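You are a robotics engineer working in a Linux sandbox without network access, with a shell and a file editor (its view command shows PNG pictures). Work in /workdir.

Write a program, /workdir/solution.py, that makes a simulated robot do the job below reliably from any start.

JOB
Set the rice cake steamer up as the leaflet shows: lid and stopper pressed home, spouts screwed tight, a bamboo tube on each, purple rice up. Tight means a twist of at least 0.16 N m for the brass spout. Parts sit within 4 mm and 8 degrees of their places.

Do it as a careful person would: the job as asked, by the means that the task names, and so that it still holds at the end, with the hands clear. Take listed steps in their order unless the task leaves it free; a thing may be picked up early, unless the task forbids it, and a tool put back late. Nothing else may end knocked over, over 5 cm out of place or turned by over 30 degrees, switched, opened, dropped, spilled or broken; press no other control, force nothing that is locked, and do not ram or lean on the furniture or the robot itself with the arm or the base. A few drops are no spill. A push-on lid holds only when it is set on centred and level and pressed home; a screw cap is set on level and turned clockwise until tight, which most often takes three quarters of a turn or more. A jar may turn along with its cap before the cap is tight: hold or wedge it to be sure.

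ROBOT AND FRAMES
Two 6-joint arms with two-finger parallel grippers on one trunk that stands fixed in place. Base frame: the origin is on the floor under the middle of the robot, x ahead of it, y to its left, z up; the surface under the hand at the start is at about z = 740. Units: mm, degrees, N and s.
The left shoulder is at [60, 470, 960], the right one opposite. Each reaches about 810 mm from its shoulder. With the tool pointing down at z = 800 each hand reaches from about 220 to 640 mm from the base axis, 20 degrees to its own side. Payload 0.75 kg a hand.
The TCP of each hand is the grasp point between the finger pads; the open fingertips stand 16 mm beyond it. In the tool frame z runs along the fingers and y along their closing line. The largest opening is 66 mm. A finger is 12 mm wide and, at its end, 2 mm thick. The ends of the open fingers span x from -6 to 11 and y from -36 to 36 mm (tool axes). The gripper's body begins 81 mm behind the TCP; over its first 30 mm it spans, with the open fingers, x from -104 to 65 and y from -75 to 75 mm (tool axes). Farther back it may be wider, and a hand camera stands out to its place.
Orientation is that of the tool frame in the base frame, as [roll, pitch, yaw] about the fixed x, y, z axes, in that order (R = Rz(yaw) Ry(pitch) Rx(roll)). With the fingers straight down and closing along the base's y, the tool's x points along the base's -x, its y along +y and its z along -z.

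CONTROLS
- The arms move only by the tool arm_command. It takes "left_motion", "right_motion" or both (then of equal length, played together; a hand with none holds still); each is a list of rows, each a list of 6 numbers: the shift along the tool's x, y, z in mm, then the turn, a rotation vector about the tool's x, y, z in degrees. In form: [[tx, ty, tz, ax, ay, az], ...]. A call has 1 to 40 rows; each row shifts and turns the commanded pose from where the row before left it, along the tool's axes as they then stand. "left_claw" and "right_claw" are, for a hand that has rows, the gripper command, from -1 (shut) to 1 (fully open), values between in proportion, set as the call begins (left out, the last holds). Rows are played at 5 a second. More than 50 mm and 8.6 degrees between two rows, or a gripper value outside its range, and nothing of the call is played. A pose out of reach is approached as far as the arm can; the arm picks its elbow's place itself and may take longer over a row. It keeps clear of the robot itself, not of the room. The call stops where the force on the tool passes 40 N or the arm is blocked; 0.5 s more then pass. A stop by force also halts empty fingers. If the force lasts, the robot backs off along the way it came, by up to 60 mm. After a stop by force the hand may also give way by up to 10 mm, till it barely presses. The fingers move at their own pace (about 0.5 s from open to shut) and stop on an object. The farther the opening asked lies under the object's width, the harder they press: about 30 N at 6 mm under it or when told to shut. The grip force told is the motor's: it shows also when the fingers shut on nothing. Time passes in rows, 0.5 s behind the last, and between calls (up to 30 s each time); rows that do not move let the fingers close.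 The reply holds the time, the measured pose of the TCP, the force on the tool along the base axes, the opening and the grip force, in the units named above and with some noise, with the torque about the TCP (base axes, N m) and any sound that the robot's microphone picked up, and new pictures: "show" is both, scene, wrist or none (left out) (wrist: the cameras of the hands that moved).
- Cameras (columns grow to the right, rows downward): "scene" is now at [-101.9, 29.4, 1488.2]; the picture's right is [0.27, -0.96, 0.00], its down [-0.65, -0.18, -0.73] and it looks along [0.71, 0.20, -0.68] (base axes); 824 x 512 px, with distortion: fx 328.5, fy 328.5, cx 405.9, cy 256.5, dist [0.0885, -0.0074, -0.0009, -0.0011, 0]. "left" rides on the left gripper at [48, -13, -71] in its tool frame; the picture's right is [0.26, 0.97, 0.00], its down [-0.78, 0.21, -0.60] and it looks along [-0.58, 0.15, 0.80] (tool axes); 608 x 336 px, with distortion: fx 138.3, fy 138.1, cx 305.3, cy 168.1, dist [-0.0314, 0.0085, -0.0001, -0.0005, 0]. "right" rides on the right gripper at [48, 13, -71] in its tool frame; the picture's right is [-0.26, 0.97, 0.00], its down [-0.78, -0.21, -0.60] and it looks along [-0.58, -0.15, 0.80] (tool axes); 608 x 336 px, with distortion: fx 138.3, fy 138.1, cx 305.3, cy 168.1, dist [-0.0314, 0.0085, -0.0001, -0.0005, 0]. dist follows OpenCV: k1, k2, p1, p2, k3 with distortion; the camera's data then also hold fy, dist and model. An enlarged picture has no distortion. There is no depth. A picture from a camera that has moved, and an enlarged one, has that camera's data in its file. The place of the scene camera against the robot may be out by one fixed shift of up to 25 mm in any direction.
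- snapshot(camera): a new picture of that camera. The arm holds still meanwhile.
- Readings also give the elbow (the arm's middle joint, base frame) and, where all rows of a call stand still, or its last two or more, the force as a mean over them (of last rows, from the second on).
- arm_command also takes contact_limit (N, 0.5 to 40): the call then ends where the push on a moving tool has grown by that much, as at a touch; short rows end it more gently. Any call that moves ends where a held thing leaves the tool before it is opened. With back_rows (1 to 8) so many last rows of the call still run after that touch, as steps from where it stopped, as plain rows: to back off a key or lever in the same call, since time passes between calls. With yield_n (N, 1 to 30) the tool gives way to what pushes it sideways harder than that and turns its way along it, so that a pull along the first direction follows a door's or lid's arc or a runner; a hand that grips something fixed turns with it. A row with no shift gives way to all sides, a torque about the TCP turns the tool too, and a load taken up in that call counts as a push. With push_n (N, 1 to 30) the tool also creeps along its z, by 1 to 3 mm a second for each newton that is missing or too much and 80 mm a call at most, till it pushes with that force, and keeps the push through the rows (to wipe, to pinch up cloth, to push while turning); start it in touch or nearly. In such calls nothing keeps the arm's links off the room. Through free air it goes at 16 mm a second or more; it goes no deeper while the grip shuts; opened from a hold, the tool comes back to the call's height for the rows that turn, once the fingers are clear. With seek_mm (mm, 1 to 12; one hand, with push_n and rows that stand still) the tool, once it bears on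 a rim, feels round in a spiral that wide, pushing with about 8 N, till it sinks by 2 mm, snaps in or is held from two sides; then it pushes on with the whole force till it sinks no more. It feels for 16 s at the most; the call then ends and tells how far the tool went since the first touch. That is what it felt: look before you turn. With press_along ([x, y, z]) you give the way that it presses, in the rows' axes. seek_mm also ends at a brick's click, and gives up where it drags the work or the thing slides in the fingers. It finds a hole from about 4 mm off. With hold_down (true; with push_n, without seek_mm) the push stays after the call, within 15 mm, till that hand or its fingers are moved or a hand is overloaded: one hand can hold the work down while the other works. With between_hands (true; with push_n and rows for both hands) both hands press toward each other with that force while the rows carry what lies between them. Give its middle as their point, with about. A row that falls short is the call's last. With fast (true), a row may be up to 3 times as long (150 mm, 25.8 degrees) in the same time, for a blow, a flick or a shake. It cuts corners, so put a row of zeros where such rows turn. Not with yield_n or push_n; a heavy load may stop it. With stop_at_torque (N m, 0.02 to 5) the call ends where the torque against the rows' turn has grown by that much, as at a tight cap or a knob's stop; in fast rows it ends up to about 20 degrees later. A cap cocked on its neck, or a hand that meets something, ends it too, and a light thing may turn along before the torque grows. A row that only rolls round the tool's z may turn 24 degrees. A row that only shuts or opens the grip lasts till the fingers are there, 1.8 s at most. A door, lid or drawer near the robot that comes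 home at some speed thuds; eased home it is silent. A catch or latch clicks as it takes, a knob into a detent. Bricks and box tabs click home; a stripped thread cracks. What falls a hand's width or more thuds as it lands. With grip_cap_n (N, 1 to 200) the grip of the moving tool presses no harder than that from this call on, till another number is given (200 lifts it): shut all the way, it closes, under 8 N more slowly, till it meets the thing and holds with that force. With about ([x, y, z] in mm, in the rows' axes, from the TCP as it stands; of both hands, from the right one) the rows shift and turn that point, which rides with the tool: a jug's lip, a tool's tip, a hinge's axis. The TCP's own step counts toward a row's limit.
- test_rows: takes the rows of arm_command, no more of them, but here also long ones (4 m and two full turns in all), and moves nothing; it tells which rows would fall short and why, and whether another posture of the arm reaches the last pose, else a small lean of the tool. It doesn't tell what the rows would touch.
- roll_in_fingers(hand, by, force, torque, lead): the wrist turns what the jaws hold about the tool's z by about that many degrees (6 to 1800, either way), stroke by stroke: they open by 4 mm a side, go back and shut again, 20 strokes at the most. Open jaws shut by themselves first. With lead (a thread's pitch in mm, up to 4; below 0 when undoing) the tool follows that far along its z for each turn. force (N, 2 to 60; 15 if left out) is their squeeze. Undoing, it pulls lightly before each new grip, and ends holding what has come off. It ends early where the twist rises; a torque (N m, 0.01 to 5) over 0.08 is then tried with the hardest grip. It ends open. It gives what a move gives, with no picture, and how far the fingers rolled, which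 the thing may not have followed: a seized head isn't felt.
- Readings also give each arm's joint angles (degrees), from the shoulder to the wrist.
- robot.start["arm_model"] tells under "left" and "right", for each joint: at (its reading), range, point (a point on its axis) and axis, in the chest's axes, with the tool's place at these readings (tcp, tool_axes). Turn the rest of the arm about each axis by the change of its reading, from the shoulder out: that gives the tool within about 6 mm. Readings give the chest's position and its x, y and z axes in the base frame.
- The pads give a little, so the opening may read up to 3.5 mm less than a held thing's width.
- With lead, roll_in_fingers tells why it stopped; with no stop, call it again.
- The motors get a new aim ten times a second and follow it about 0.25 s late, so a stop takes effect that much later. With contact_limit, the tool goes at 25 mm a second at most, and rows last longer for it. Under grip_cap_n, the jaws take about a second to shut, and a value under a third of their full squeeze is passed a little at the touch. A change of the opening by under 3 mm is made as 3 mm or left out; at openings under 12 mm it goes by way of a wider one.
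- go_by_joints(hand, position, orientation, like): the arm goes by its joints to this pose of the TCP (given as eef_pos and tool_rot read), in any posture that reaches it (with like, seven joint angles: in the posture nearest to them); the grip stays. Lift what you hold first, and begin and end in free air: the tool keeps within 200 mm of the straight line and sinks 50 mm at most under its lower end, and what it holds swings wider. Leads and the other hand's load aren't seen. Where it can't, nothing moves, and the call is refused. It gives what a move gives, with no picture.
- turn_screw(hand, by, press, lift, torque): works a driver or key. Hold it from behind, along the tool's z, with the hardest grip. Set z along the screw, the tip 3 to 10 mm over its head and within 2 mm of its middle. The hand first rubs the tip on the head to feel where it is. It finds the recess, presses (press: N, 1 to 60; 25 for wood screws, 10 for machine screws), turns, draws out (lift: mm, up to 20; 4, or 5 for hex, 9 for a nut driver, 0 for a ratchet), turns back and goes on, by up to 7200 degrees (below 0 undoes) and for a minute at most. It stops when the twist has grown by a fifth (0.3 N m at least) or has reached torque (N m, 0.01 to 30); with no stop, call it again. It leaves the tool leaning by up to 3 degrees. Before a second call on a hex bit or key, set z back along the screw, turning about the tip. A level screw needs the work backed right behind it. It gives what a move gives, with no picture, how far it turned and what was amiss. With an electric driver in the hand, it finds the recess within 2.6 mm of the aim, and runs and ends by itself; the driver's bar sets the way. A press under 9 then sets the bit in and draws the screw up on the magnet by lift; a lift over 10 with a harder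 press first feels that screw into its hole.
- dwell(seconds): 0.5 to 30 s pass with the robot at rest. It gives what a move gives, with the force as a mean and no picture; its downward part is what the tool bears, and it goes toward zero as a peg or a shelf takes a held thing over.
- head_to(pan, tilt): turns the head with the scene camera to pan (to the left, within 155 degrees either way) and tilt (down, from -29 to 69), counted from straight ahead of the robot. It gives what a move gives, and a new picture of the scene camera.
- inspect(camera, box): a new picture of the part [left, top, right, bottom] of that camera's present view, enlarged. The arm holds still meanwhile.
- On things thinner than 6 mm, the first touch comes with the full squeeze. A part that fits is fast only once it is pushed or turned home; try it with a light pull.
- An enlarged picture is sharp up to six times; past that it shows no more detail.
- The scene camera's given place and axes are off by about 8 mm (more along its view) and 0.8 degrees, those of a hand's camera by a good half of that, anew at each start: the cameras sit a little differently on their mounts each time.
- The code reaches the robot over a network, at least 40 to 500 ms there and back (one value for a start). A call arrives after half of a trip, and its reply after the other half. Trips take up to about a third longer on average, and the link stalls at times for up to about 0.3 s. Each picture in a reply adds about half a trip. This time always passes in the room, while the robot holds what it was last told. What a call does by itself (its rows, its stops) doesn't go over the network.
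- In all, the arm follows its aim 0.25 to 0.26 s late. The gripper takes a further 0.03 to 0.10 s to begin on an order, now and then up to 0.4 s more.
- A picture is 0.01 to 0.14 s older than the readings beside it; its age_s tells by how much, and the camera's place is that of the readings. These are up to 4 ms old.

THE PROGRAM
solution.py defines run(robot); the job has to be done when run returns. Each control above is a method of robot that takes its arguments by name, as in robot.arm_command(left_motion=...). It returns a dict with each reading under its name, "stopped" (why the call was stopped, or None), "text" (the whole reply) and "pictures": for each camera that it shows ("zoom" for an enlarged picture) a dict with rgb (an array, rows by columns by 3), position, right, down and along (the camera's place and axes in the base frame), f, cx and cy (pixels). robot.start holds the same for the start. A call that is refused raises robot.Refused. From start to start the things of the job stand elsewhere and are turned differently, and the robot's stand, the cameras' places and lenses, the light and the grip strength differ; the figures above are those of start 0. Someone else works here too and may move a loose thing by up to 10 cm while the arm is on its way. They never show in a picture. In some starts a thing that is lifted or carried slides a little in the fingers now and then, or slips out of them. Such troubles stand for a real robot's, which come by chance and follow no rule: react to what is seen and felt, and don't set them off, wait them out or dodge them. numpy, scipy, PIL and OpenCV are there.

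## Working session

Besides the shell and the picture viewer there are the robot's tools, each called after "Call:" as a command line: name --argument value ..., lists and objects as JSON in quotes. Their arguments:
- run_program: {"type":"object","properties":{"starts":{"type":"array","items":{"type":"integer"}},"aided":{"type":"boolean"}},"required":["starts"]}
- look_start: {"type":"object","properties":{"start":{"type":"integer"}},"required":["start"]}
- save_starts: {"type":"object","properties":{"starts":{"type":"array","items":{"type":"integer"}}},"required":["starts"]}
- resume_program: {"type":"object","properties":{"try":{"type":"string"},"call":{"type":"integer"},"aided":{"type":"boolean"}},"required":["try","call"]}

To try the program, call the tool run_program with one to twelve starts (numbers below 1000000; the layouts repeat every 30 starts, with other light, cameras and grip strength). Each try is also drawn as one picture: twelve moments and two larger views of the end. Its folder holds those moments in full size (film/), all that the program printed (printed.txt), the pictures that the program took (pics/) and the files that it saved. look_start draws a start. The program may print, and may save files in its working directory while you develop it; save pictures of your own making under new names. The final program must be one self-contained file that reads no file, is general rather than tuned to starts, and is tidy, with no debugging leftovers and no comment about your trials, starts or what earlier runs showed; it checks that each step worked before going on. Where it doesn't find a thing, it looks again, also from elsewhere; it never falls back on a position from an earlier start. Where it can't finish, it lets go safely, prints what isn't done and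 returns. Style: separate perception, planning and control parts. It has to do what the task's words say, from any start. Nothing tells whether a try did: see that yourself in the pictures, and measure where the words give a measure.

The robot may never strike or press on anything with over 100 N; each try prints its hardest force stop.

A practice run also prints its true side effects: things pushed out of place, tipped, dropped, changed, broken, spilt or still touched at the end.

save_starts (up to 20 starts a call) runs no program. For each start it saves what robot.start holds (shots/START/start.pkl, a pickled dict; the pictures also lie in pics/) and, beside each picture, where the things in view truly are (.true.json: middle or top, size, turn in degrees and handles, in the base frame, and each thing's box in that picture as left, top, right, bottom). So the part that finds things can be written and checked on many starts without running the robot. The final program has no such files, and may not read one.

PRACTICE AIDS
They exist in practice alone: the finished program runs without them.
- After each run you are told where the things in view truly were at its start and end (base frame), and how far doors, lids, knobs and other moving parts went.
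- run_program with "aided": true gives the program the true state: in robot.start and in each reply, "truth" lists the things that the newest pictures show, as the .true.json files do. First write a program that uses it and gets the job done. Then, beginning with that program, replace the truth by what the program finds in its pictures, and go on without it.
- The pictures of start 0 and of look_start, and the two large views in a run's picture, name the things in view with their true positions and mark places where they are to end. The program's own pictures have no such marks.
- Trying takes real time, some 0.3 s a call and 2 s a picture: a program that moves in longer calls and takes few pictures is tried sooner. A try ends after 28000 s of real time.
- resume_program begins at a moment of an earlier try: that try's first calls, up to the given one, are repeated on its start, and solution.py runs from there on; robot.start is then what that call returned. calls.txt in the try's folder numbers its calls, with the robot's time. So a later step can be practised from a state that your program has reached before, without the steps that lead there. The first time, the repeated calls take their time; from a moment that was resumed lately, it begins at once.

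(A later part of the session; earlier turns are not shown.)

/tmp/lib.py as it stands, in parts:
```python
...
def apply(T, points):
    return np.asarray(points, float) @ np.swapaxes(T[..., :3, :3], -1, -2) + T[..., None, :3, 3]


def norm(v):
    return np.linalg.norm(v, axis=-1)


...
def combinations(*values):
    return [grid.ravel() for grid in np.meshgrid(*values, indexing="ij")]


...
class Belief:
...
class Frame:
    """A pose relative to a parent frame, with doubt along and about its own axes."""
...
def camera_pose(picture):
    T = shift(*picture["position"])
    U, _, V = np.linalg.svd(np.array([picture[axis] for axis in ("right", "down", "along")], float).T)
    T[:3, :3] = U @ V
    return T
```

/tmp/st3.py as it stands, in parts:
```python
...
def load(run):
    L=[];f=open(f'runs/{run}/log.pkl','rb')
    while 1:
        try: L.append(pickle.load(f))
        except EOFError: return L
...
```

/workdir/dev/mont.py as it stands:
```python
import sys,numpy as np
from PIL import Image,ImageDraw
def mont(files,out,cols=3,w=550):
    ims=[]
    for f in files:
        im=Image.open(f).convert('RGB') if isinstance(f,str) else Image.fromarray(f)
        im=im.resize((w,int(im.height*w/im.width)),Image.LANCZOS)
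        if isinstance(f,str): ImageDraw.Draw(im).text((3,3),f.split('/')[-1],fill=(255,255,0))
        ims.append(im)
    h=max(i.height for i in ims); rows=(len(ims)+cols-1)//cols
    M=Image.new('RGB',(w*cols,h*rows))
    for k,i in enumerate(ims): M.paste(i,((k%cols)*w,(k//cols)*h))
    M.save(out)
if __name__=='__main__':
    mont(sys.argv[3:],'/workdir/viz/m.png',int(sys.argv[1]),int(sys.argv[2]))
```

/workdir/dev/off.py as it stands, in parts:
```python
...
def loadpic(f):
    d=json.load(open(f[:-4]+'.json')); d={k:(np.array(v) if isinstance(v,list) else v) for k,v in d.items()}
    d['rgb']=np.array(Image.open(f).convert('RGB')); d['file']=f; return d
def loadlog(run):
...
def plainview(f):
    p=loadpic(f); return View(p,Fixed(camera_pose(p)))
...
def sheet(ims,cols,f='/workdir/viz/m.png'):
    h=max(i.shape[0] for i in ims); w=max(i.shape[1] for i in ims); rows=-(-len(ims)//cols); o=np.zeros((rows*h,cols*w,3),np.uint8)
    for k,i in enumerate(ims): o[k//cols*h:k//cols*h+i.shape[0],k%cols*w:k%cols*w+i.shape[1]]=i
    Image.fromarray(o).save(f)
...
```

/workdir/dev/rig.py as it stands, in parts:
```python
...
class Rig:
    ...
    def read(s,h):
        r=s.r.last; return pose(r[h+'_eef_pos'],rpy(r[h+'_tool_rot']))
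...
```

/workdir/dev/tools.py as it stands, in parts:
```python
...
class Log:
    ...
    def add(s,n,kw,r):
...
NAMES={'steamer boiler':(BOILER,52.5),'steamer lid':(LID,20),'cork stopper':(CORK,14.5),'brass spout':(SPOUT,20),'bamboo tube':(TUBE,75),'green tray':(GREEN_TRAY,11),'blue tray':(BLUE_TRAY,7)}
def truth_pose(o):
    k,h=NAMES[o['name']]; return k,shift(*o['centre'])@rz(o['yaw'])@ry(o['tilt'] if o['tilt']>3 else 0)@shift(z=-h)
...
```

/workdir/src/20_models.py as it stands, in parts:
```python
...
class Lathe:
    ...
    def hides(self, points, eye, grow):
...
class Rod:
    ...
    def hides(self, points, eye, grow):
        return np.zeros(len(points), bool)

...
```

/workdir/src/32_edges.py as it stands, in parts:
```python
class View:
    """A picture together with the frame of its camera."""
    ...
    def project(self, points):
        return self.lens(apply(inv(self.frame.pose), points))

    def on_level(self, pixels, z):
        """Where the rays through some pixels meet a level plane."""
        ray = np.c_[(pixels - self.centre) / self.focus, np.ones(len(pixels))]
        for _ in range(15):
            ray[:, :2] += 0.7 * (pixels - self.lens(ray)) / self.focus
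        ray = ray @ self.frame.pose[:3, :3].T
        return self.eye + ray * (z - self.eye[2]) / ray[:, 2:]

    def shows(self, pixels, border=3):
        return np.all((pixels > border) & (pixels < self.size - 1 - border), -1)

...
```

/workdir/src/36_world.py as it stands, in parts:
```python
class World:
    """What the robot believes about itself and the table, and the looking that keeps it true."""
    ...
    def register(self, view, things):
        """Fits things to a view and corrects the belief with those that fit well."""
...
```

Call:
resume_program --try "017_start9" --call 203 --aided true

```text
start 9: the program ran to its end; ended at 397 s after 46 calls; force stops 0; side effects: none; picture: runs/018_start9/film.png
truly, at the start (base frame, mm): steamer boiler middle [430.0, 60.0, 792.0], turned -24.0 degrees; bamboo tube middle [426.0, -217.0, 819.0], turned 87.0 degrees; bamboo tube middle [352.0, -347.0, 819.0], turned 163.0 degrees; bamboo tube middle [449.0, -325.0, 819.0], turned 8.0 degrees; steamer lid middle [404.0, 353.0, 764.0], turned 98.0 degrees; cork stopper middle [524.0, 373.0, 758.0], turned -93.0 degrees; brass spout middle [301.0, -210.0, 764.0], turned 87.0 degrees; brass spout middle [450.0, -267.0, 757.0], turned 111.0 degrees; brass spout middle [348.0, -261.0, 757.0], turned 79.0 degrees; green tray middle [362.0, -284.0, 751.0], turned -93.0 degrees; leaflet middle [682.0, -43.0, 873.0], turned -88.0 degrees; blue tray middle [415.0, 376.0, 747.0], turned -77.0 degrees
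truly, at the end (base frame, mm): steamer boiler middle [396.0, 92.0, 793.0], turned -26.0 degrees; bamboo tube middle [426.0, -217.0, 819.0], turned 87.0 degrees; bamboo tube middle [352.0, -347.0, 819.0], turned 163.0 degrees; bamboo tube middle [449.0, -325.0, 819.0], turned 8.0 degrees; steamer lid middle [396.0, 92.0, 857.0], turned 95.0 degrees; cork stopper middle [524.0, 373.0, 758.0], turned -93.0 degrees; brass spout middle [341.0, 87.0, 869.0], turned -173.0 degrees; brass spout middle [450.0, -267.0, 757.0], turned 113.0 degrees; brass spout middle [348.0, -261.0, 757.0], turned 82.0 degrees; blue tray middle [415.0, 376.0, 747.0], turned -77.0 degrees; green tray middle [362.0, -284.0, 751.0], turned -93.0 degrees; leaflet middle [682.0, -43.0, 873.0], turned -88.0 degrees
```

```bash
cd /workdir; sed -e 's/err \[[^]]*\] lean [0-9.]*//g' runs/018_start9/debug.txt | cut -c1-200 | awk '/turn q5/{printf "%s ", $0; next} {print}' | sed -e 's/\[[0-9]* [0-9]*s\] *vs//'
```

```text
    reply: taken
[204 338s]  press [ 0  0 -3] l [340.8  95.4 884.2] err [0.2 0.1 0. ] [-0.1 -0.   0. ] F [ 1.4 -2.6  7.2] T [ 0.01 -0.1   0.06] gap 19.4 33.1
[210 360s] back l [337.9  97.  882.8]  F [ 0.  -1.5  0.1] T [0.01 0.02 0.  ] gap 29.1 0.0
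[211 360s]    match spout:0.78/74 d[ 4.6 -1.9 -2.8 -0.2 -0.6  0.1] lid:0.70/146 d[-0.9  4.6 -0.1 -0.  -0.2 -2.6]
[216 365s] trimmed l [335.6  95.3 883.1]  F [ 1.5 -1.7  0.7] T [ 0.09  0.04 -0.02] gap 29.1 0.1
 spout true [331.0, 97.0, 870.0] y-84 t0 
[218 367s] CHECKPOINT stroke
[219 369s]  press [ 0  0 -3] l [336.2  96.3 883.2] err [-0.   0.1 -0. ] [-0.  -0.  -0.2] F [ 1.9 -2.9  3.3] T [-0.05 -0.16  0.03] gap 19.5 32.7
[220 371s] turn q5 -155.2 lag 0.17 l [335.6  95.6 883.2]  F [-0.4 -1.5  3.9] T [-0.02 -0.13  0.07] gap 19.5 33.1  spout true [331.0, 97.0, 870.0] y-94 t0  | lid true [386.0, 100.0, 857.0] y93 t0 
[222 373s] turn q5 -145.2 lag 0.22 l [334.8  95.3 883. ]  F [-0.7 -2.   4.1] T [-0.06 -0.15  0.04] gap 19.5 33.3  spout true [331.0, 97.0, 870.0] y-104 t0  | lid true [386.0, 100.0, 857.0] y93 t0 
[224 374s] turn q5 -135.2 lag 0.22 l [334.1  94.7 882.8]  F [-1.9 -0.2  3.8] T [-0.04 -0.26  0.05] gap 19.5 33.3  spout true [331.0, 97.0, 870.0] y-114 t0  | lid true [386.0, 100.0, 857.0] y93 t0 
[226 376s] turn q5 -125.5 lag 0.48 l [333.4  94.6 882.8]  F [-2.2 -1.5  8.3] T [-0.12 -0.13  0.06] gap 19.5 33.5  spout true [331.0, 97.0, 870.0] y-124 t0  | lid true [386.0, 100.0, 857.0] y93 t0 
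[228 378s] turn q5 -115.1 lag 0.11 l [332.5  94.4 882.6]  F [-2.3  1.   8. ] T [ 0.01 -0.09  0.07] gap 19.4 32.3  spout true [331.0, 97.0, 870.0] y-134 t0  | lid true [386.0, 100.0, 857.0] y93 t0 
[230 380s] turn q5 -105.3 lag 0.31 l [331.7  94.3 882.6]  F [-4.5  1.9  9.3] T [-0.04 -0.14  0.07] gap 19.4 33.0  spout true [331.0, 97.0, 870.0] y-144 t0  | lid true [386.0, 100.0, 857.0] y93 t0 
[232 382s] turn q5 -95.3 lag 0.33 l [331.   94.6 882.6]  F [-4.3  3.1  9.6] T [-0.08 -0.12  0.06] gap 19.4 32.6  spout true [331.0, 97.0, 869.0] y-154 t0  | lid true [386.0, 100.0, 857.0] y93 t0 
[234 384s] turn q5 -85.9 lag 0.92 l [330.3  94.9 882.6]  F [-4.   2.7  7.5] T [ 0.03 -0.1   0.2 ] gap 19.4 33.0  spout true [331.0, 97.0, 869.0] y-164 t0  | lid true [386.0, 100.0, 857.0] y93 t0 
[236 386s] turn q5 -76.1 lag 1.13 l [329.3  94.8 882.6]  F [-6.   3.9  9.4] T [ 0.   -0.01  0.25] gap 19.4 33.2  spout true [331.0, 97.0, 869.0] y-169 t0  | lid true [386.0, 99.0, 857.0] y93 t0 
[238 388s] turn q5 -65.5 lag 0.49 l [328.8  94.8 882.5]  F [-6.3  3.1  8.8] T [0.05 0.01 0.19] gap 18.9 32.9  spout true [332.0, 96.0, 869.0] y-176 t0  | lid true [387.0, 99.0, 857.0] y93 t0 
[240 390s] turn q5 -55.5 lag 0.53 l [327.8  94.5 882.4]  F [-7.1  4.8  5.5] T [-0.03 -0.03  0.12] gap 17.8 33.0  spout true [333.0, 95.0, 869.0] y-176 t0  | lid true [388.0, 98.0, 857.0] y93 t0 
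[242 391s] turn q5 -45.2 lag 0.21 l [327.2  94.5 882.3]  F [-7.4  5.8  5.5] T [-0.05 -0.01  0.14] gap 17.0 33.2  spout true [335.0, 94.0, 869.0] y-176 t0  | lid true [390.0, 97.0, 857.0] y93 t0 
[244 393s] turn q5 -35.6 lag 0.64 l [325.5  94.  882.1]  F [-7.6  3.8  5. ] T [-0.05 -0.06  0.16] gap 11.4 32.7  spout true [339.0, 90.0, 869.0] y-174 t0  | lid true [393.0, 94.0, 857.0] y94 t0 
[246 395s]    reply: stopped in row 4 (left hand): the held thing left the tool; the commanded pose is now the measured one
[246 395s] turn q5 -27.7 lag 0.08 l [324.7  94.8 882.6]  F [-1.7  1.5 -0.3] T [-0.09 -0.05 -0.02] gap 0.0 24.5  spout true [341.0, 87.0, 869.0] y-173 t0  | lid true [396.0, 92.0, 857.0] y95 t0 
[247 395s] stopped stopped in row 4 (left hand): the held thing left the tool; the commanded pose is now the measured one
 spout true [341.0, 87.0, 869.0] y-173 t0  | lid true [396.0, 92.0, 857.0] y95 t0 
```

```bash
cd /workdir; for r in 014_start9 014_start7; do ls -l --time-style=+%T runs/$r/m*.png | awk '{printf "%s ",$6}'; echo; done; for r in runs/013*; do ls -l --time-style=+%T $r/log.pkl | awk '{printf "%s ",$6}'; done; echo; python3 - <<'EOF'
import glob,json,numpy as np
for s in range(20):
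    fs=glob.glob(f'/workdir/shots/{s}/**/*scene*.true.json',recursive=True)
    d=json.load(open(fs[0])); d=d['things'] if isinstance(d,dict) and 'things' in d else d
    g=lambda n:[o for o in d if o['name']==n]
    print(s,[(n[:5],g(n)[0]['centre'],g(n)[0]['yaw']) for n in ('steamer boiler','leaflet','blue tray','green tray') if g(n)], g('leaflet')[0]['size'] if g('leaflet') else '', g('leaflet')[0]['tilt'] if g('leaflet') else '')
EOF
```

```text
23:54:09 23:54:14 23:54:16 23:54:17 23:54:23 23:54:28 23:54:33 23:54:37 23:54:40 23:54:48 23:54:58 23:55:01 23:55:08 23:56:06 23:56:12 
23:54:09 23:54:14 23:54:17 23:54:19 23:54:25 23:54:30 23:54:36 23:54:41 23:54:44 23:54:54 23:55:06 23:55:09 23:55:22 23:56:34 23:56:40 
23:51:37 23:51:32 23:51:45 23:52:10 23:51:30 23:52:06 23:51:06 23:52:09 23:52:09 23:51:11 23:51:13 23:50:59 
0 [('steam', [518.0, 73.0, 792.0], -46.0), ('blue ', [494.0, 399.0, 747.0], -66.0), ('green', [490.0, -205.0, 751.0], -90.0)]  
1 [('steam', [531.0, 62.0, 792.0], 153.0), ('green', [490.0, -205.0, 751.0], -90.0)]  
2 [('steam', [485.0, 69.0, 792.0], 151.0), ('blue ', [490.0, 382.0, 747.0], -101.0), ('green', [490.0, -205.0, 751.0], -90.0)]  
3 [('steam', [523.0, 79.0, 792.0], 8.0), ('blue ', [482.0, 362.0, 747.0], -85.0), ('green', [493.0, -269.0, 751.0], -82.0)]  
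4 [('steam', [424.0, -7.0, 792.0], 39.0), ('leafl', [707.0, 93.0, 873.0], -87.0), ('blue ', [429.0, 300.0, 747.0], -92.0), ('green', [458.0, -304.0, 751.0], -92.0)] [420.0, 193.0, 265.0] 0
5 [('steam', [476.0, 39.0, 792.0], -6.0), ('blue ', [461.0, 358.0, 747.0], -96.0), ('green', [519.0, -249.0, 751.0], -92.0)]  
6 [('steam', [422.0, 35.0, 792.0], 18.0), ('leafl', [699.0, -16.0, 873.0], -88.0), ('blue ', [403.0, 325.0, 747.0], -83.0), ('green', [390.0, -245.0, 751.0], -87.0)] [420.0, 193.0, 265.0] 0
7 [('steam', [403.0, 61.0, 792.0], 28.0), ('blue ', [399.0, 357.0, 747.0], -103.0), ('green', [376.0, -229.0, 751.0], -88.0)]  
8 [('steam', [473.0, 31.0, 792.0], 7.0), ('leafl', [742.0, 26.0, 873.0], -92.0), ('blue ', [437.0, 280.0, 747.0], -88.0), ('green', [470.0, -306.0, 751.0], -86.0)] [420.0, 193.0, 265.0] 0
9 [('steam', [430.0, 60.0, 792.0], -24.0), ('leafl', [682.0, -43.0, 873.0], -88.0), ('blue ', [415.0, 376.0, 747.0], -77.0), ('green', [362.0, -284.0, 751.0], -93.0)] [420.0, 193.0, 265.0] 0
10 [('steam', [515.0, 33.0, 792.0], 172.0), ('blue ', [475.0, 369.0, 747.0], -84.0), ('green', [481.0, -262.0, 751.0], -86.0)]  
11 [('steam', [366.0, 52.0, 792.0], 154.0), ('leafl', [701.0, -48.0, 873.0], -102.0), ('blue ', [381.0, 354.0, 747.0], -86.0), ('green', [383.0, -232.0, 751.0], -96.0)] [420.0, 193.0, 265.0] 0
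12 [('steam', [479.0, 49.0, 792.0], 160.0), ('blue ', [478.0, 327.0, 747.0], -101.0), ('green', [496.0, -286.0, 751.0], -96.0)]  
13 [('steam', [471.0, 17.0, 792.0], -176.0), ('blue ', [516.0, 354.0, 747.0], -82.0), ('green', [500.0, -267.0, 751.0], -80.0)]  
14 [('steam', [516.0, -18.0, 792.0], 18.0), ('green', [539.0, -279.0, 751.0], -92.0)]  
15 [('steam', [414.0, -22.0, 792.0], -86.0), ('blue ', [433.0, 269.0, 747.0], -100.0), ('green', [453.0, -301.0, 751.0], -79.0)]  
16 [('steam', [477.0, 33.0, 792.0], 139.0), ('blue ', [491.0, 359.0, 747.0], -100.0), ('green', [490.0, -255.0, 751.0], -90.0)]  
17 [('steam', [436.0, 77.0, 792.0], 160.0), ('blue ', [444.0, 382.0, 747.0], -96.0), ('green', [422.0, -196.0, 751.0], -97.0)]  
18 [('steam', [499.0, 20.0, 792.0], -158.0), ('blue ', [490.0, 292.0, 747.0], -89.0), ('green', [490.0, -255.0, 751.0], -90.0)]  
19 [('steam', [426.0, 77.0, 792.0], 141.0), ('leafl', [758.0, 31.0, 873.0], -101.0), ('blue ', [418.0, 396.0, 747.0], -93.0), ('green', [440.0, -205.0, 751.0], -90.0)] [420.0, 193.0, 265.0] 0
```

```bash
cd /workdir; python3 dev/mont.py 3 540 runs/013_start{62,94,125,157,188,222,253,284,315,347,378}/pics/009_zoom.png runs/013_start62/pics/007_zoom.png
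```

```text
Traceback (most recent call last):
  File "/workdir/dev/mont.py", line 15, in <module>
    mont(sys.argv[3:],'/workdir/viz/m.png',int(sys.argv[1]),int(sys.argv[2]))
    ~~~~^^^^^^^^^^^^^^^^^^^^^^^^^^^^^^^^^^^^^^^^^^^^^^^^^^^^^^^^^^^^^^^^^^^^^
  File "/workdir/dev/mont.py", line 6, in mont
    im=Image.open(f).convert('RGB') if isinstance(f,str) else Image.fromarray(f)
       ~~~~~~~~~~^^^
FileNotFoundError: [Errno 2] No such file or directory: 'runs/013_start62/pics/007_zoom.png'
```

View /workdir/viz/m.png

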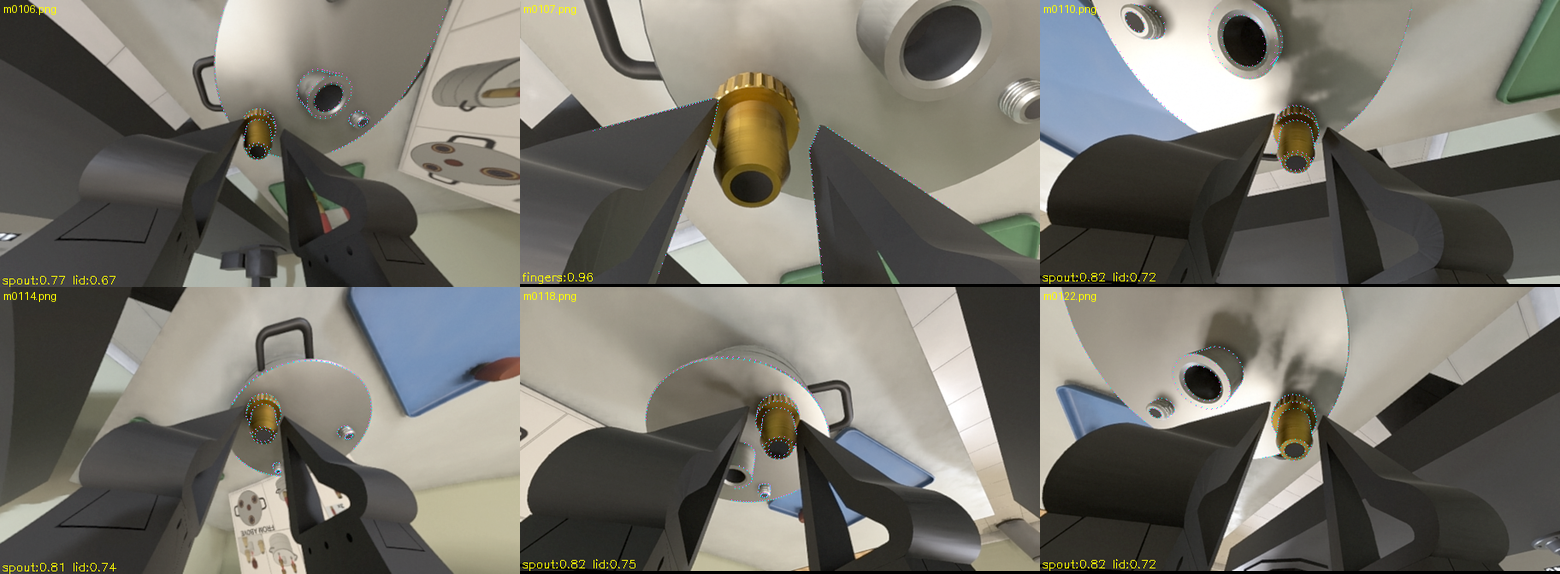

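```bash
cd /workdir; python3 dev/mont.py 3 540 $(for s in 62 94 125 157 188 222 253 284 315 347 378; do ls runs/013_start$s/pics/*zoom.png | tail -1; done) $(ls runs/013_start62/pics/*zoom.png | head -1)
```

```text
(no output)
```

View /workdir/viz/m.png

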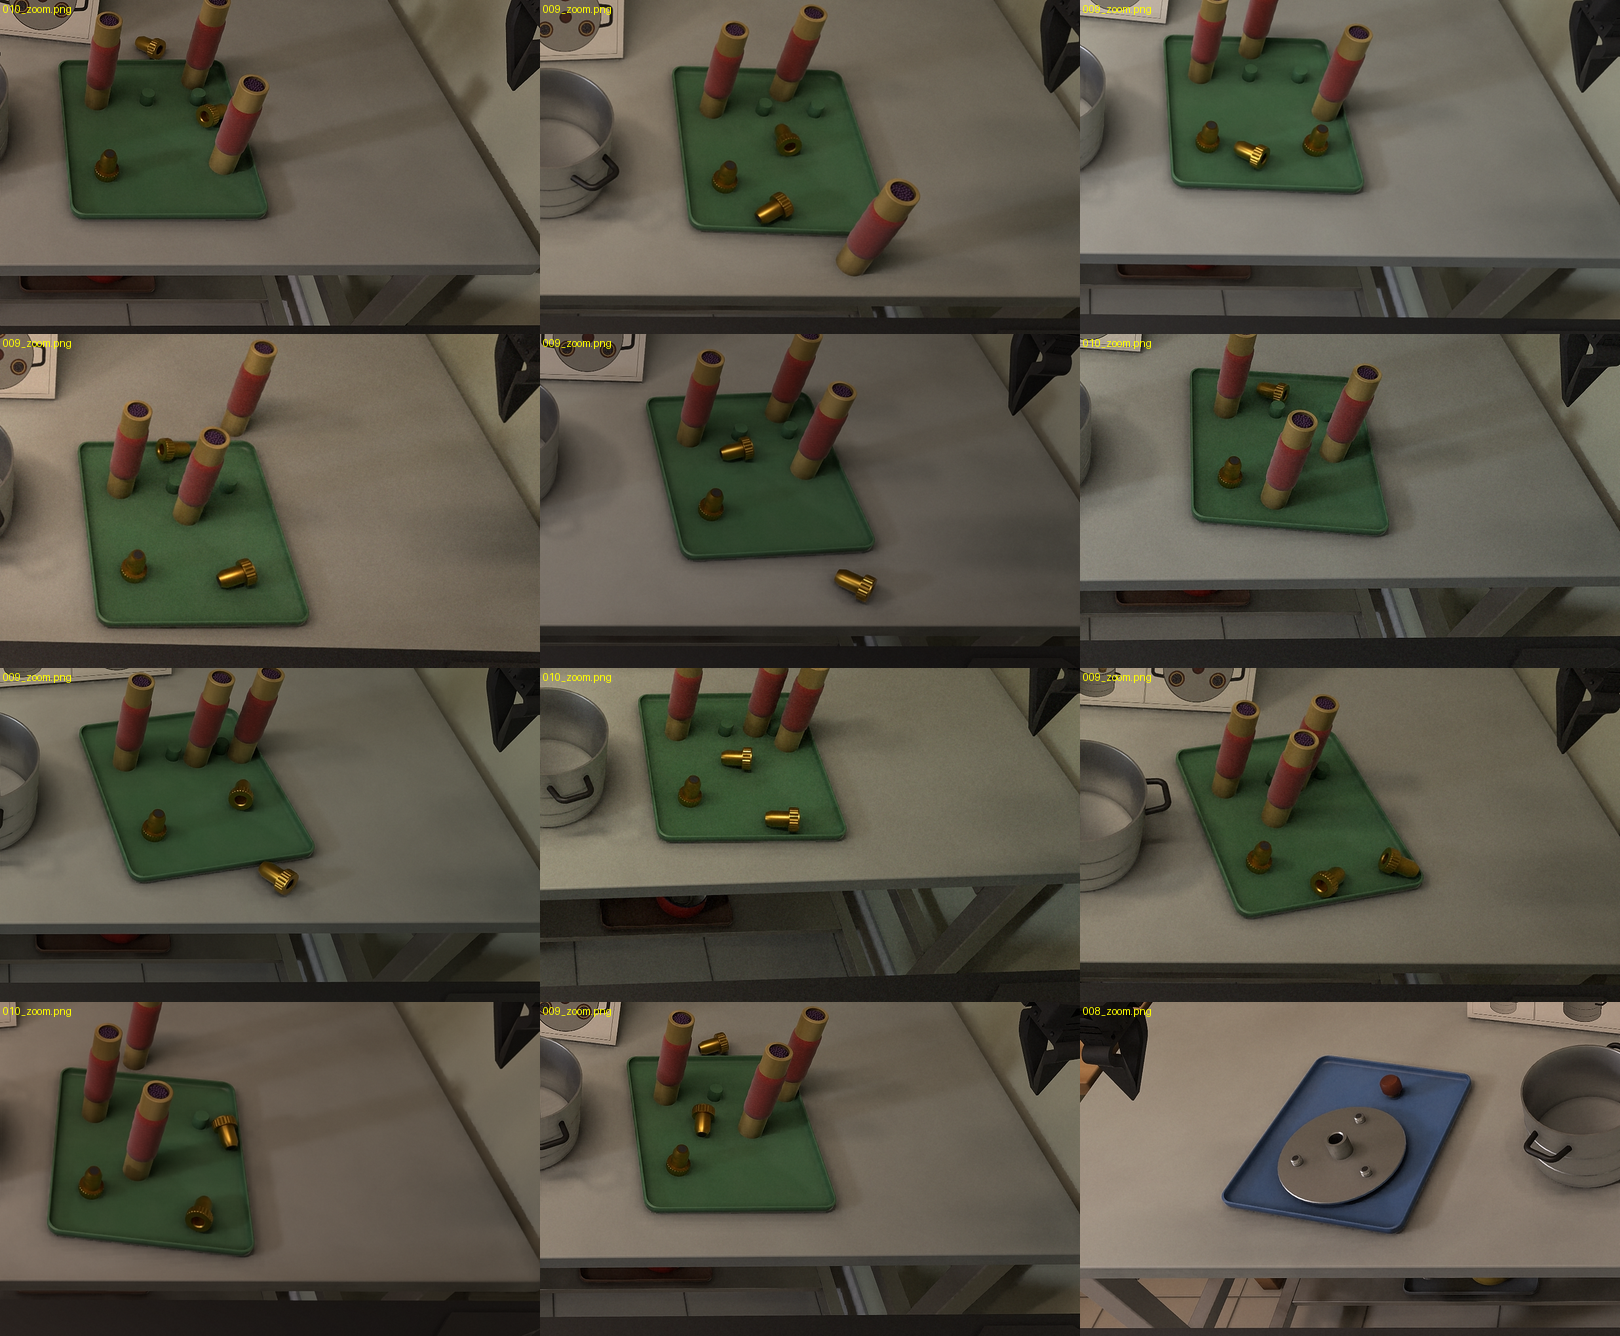

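```bash
cd /workdir; cat > dev/c1.py <<'EOF'
exec(open('/workdir/dev/off.py').read())
import matplotlib; matplotlib.use('Agg')
EOF
python3 -c "import matplotlib" 2>&1; cat > dev/c1.py <<'EOF'
exec(open('/workdir/dev/off.py').read())
S={}
def chroma(rgb):
    t=np.log(rgb.astype(np.float32)+4); return np.stack([t[...,0]-t[...,1],t[...,1]-t[...,2],t.mean(-1)],-1)
def handle(pic,truth,tag,sig):
    b=Belief(); v=View(pic,Frame(b,camera_pose(pic),sig)); 
    w=World.__new__(World); w.belief=b; w.things=[]; w.hands={}
    for o in truth:
        if o['name'] in NAMES and o['tilt']<50: w.add(*truth_pose(o),[1,1,.5,.3,.3,2])
    good=w.register(v,w.things)
    C=chroma(cv2.GaussianBlur(v.rgb,(0,0),1.0))
    pts=np.array(combinations(np.arange(300,700,15),np.arange(-500,500,15),[740.])).T; px=v.project(pts); px=px[v.shows(px)].astype(int)
    c=C[px[:,1],px[:,0]]; white=np.median(c,0)
    for t in good:
        spec={'tube':[('bamboo',[[0,0,z] for z in (5,12,20)]),('sleeve',[[0,0,z] for z in (45,60,75)]),('rice',[[0,0,149]])],'spout':[('brass',[[0,0,z] for z in (3,10,18,24)])],'stopper':[('cork',[[0,0,z] for z in (15,22,28)])],
          'blue tray':[('blue',[[x,y,4] for x in (-100,100) for y in (-115,115)])],'green tray':[('green',[[x,y,4] for x in (-100,100) for y in (-115,-60)])],'lid':[('lid',[[50*np.cos(a),50*np.sin(a),12] for a in np.radians([30,150,270])])],'boiler':[('boiler',[[0,0,10],[0,0,50],[0,0,100]])]}[t.kind.name]
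        for name,P in spec:
            P=apply(t.pose,P); ok=~np.any([o.hides(P,v.eye) for o in w.things if o is not t and 'tray' not in o.kind.name],0); px=v.project(P[ok]); px=px[v.shows(px)].astype(int)
            for u,vv in px: S.setdefault((tag,name),[]).append(C[vv,u]-white)
    S.setdefault((tag,'white'),[]).append(white)
for r in sorted(glob.glob('/workdir/runs/013*')):
    L=loadlog(r); truth=L[-1][2]['truth']
    for n,kw,d in L:
        if n=='inspect': handle(loadpic(d['pictures']['zoom']['file']),truth,'scene',[13,13,16,.7,.7,.7])
for k,v in S.items():
    v=np.array(v); print(k,len(v),*[np.percentile(v[:,i],[1,10,50,90,99]) for i in range(3)])
EOF
timeout 900 python3 dev/c1.py
```

```text
Traceback (most recent call last):
  File "<string>", line 1, in <module>
    import matplotlib
ModuleNotFoundError: No module named 'matplotlib'
('scene', 'boiler') 66 [-0.03 -0.01  0.01  0.02  0.03] [-0.05 -0.03 -0.    0.01  0.03] [-0.52 -0.42 -0.18 -0.03  0.18]
('scene', 'lid') 54 [0.01 0.02 0.03 0.04 0.05] [-0.03 -0.01  0.01  0.03  0.04] [-0.22 -0.16 -0.03  0.09  0.17]
('scene', 'cork') 67 [0.55 0.58 0.62 0.67 0.69] [0.19 0.21 0.26 0.33 0.36] [-1.18 -0.98 -0.7  -0.58 -0.52]
('scene', 'blue') 74 [-0.32 -0.31 -0.28 -0.25 -0.24] [-0.44 -0.42 -0.4  -0.36 -0.35] [-0.55 -0.42 -0.18 -0.05  0.  ]
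('scene', 'white') 36 [0.02 0.03 0.07 0.11 0.12] [0.08 0.09 0.14 0.17 0.19] [4.29 4.43 4.55 4.73 4.83]
('scene', 'bamboo') 198 [0.09 0.11 0.13 0.16 0.37] [-0.03  0.4   0.52  0.58  0.63] [-0.74 -0.63 -0.48 -0.23 -0.05]
('scene', 'sleeve') 185 [0.63 0.68 0.78 0.85 0.91] [-0.11 -0.06 -0.    0.06  0.11] [-1.03 -0.85 -0.69 -0.5  -0.41]
('scene', 'brass') 104 [0.07 0.1  0.15 0.26 0.29] [1.34 1.4  1.58 1.86 2.05] [-1.41 -1.32 -1.18 -1.03 -0.85]
('scene', 'green') 77 [-0.42 -0.41 -0.39 -0.37 -0.32] [0.23 0.24 0.3  0.34 0.54] [-1.71 -0.56 -0.47 -0.3  -0.07]
('scene', 'rice') 44 [0.35 0.37 0.39 0.49 0.55] [-0.69 -0.62 -0.53 -0.49 -0.48] [-1.3  -1.04 -0.81 -0.73 -0.65]
```

```bash
cd /workdir; python3 - <<'EOF'
exec(open('/workdir/dev/off.py').read())
ims=[]
for s in (94,222,315):
    L=loadlog(f'013_start{s}'); truth=L[-1][2]['truth']
    print([ (o['centre'],o['yaw']) for o in truth if o['name']=='leaflet'])
    v=plainview(L[-1][2]['pictures']['scene']['file'])
    ims.append(cv2.resize(v.rgb[60:260,230:500],None,fx=2,fy=2,interpolation=cv2.INTER_CUBIC))
sheet(ims,3)
EOF
```

```text
[]
[]
[]
```

View /workdir/viz/m.png

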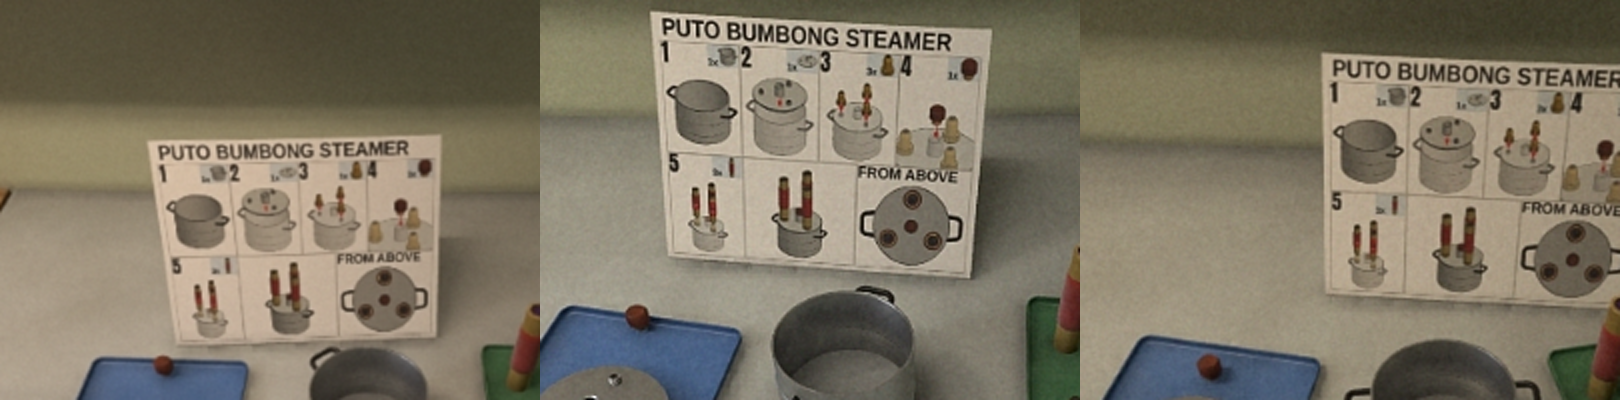

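```bash
cd /workdir; python3 - <<'EOF'
exec(open('/workdir/dev/off.py').read())
L=loadlog('013_start222'); v=plainview(L[-1][2]['pictures']['scene']['file'])
c=(np.array([[651,12],[992,29],[971,277],[667,257]])-[540,0]+.5)/2-.5+[230,60]
b=v.on_level(c[2:],740); print(b,norm(b[0]-b[1]))
for z in (980,990,1000,1005,1010):
    t=v.on_level(c[:2],z); print(z,t[:,:2].ravel(),norm(t[0]-t[1]),norm(t.mean(0)-b.mean(0)),norm((t.mean(0)-b.mean(0))[:2]))
EOF
```

```text
[[ 726.71 -113.06  740.  ]
 [ 768.45  320.56  740.  ]] 435.6318262277381
980 [ 984.96  323.39  944.01 -135.52] 460.73142387541236 323.64202924307614 217.1270666973055
990 [ 962.9   316.85  922.79 -132.79] 451.4274775128232 317.4365412244837 195.6168645709345
1000 [ 940.85  310.32  901.56 -130.05] 442.1235311502341 312.940105814259 174.1594379499418
1005 [ 929.82  307.05  890.95 -128.69] 437.4715579689395 311.3570216884649 163.45701255899422
1010 [ 918.8   303.79  880.34 -127.32] 432.819584787645 310.2270450170408 152.7770253015978
```

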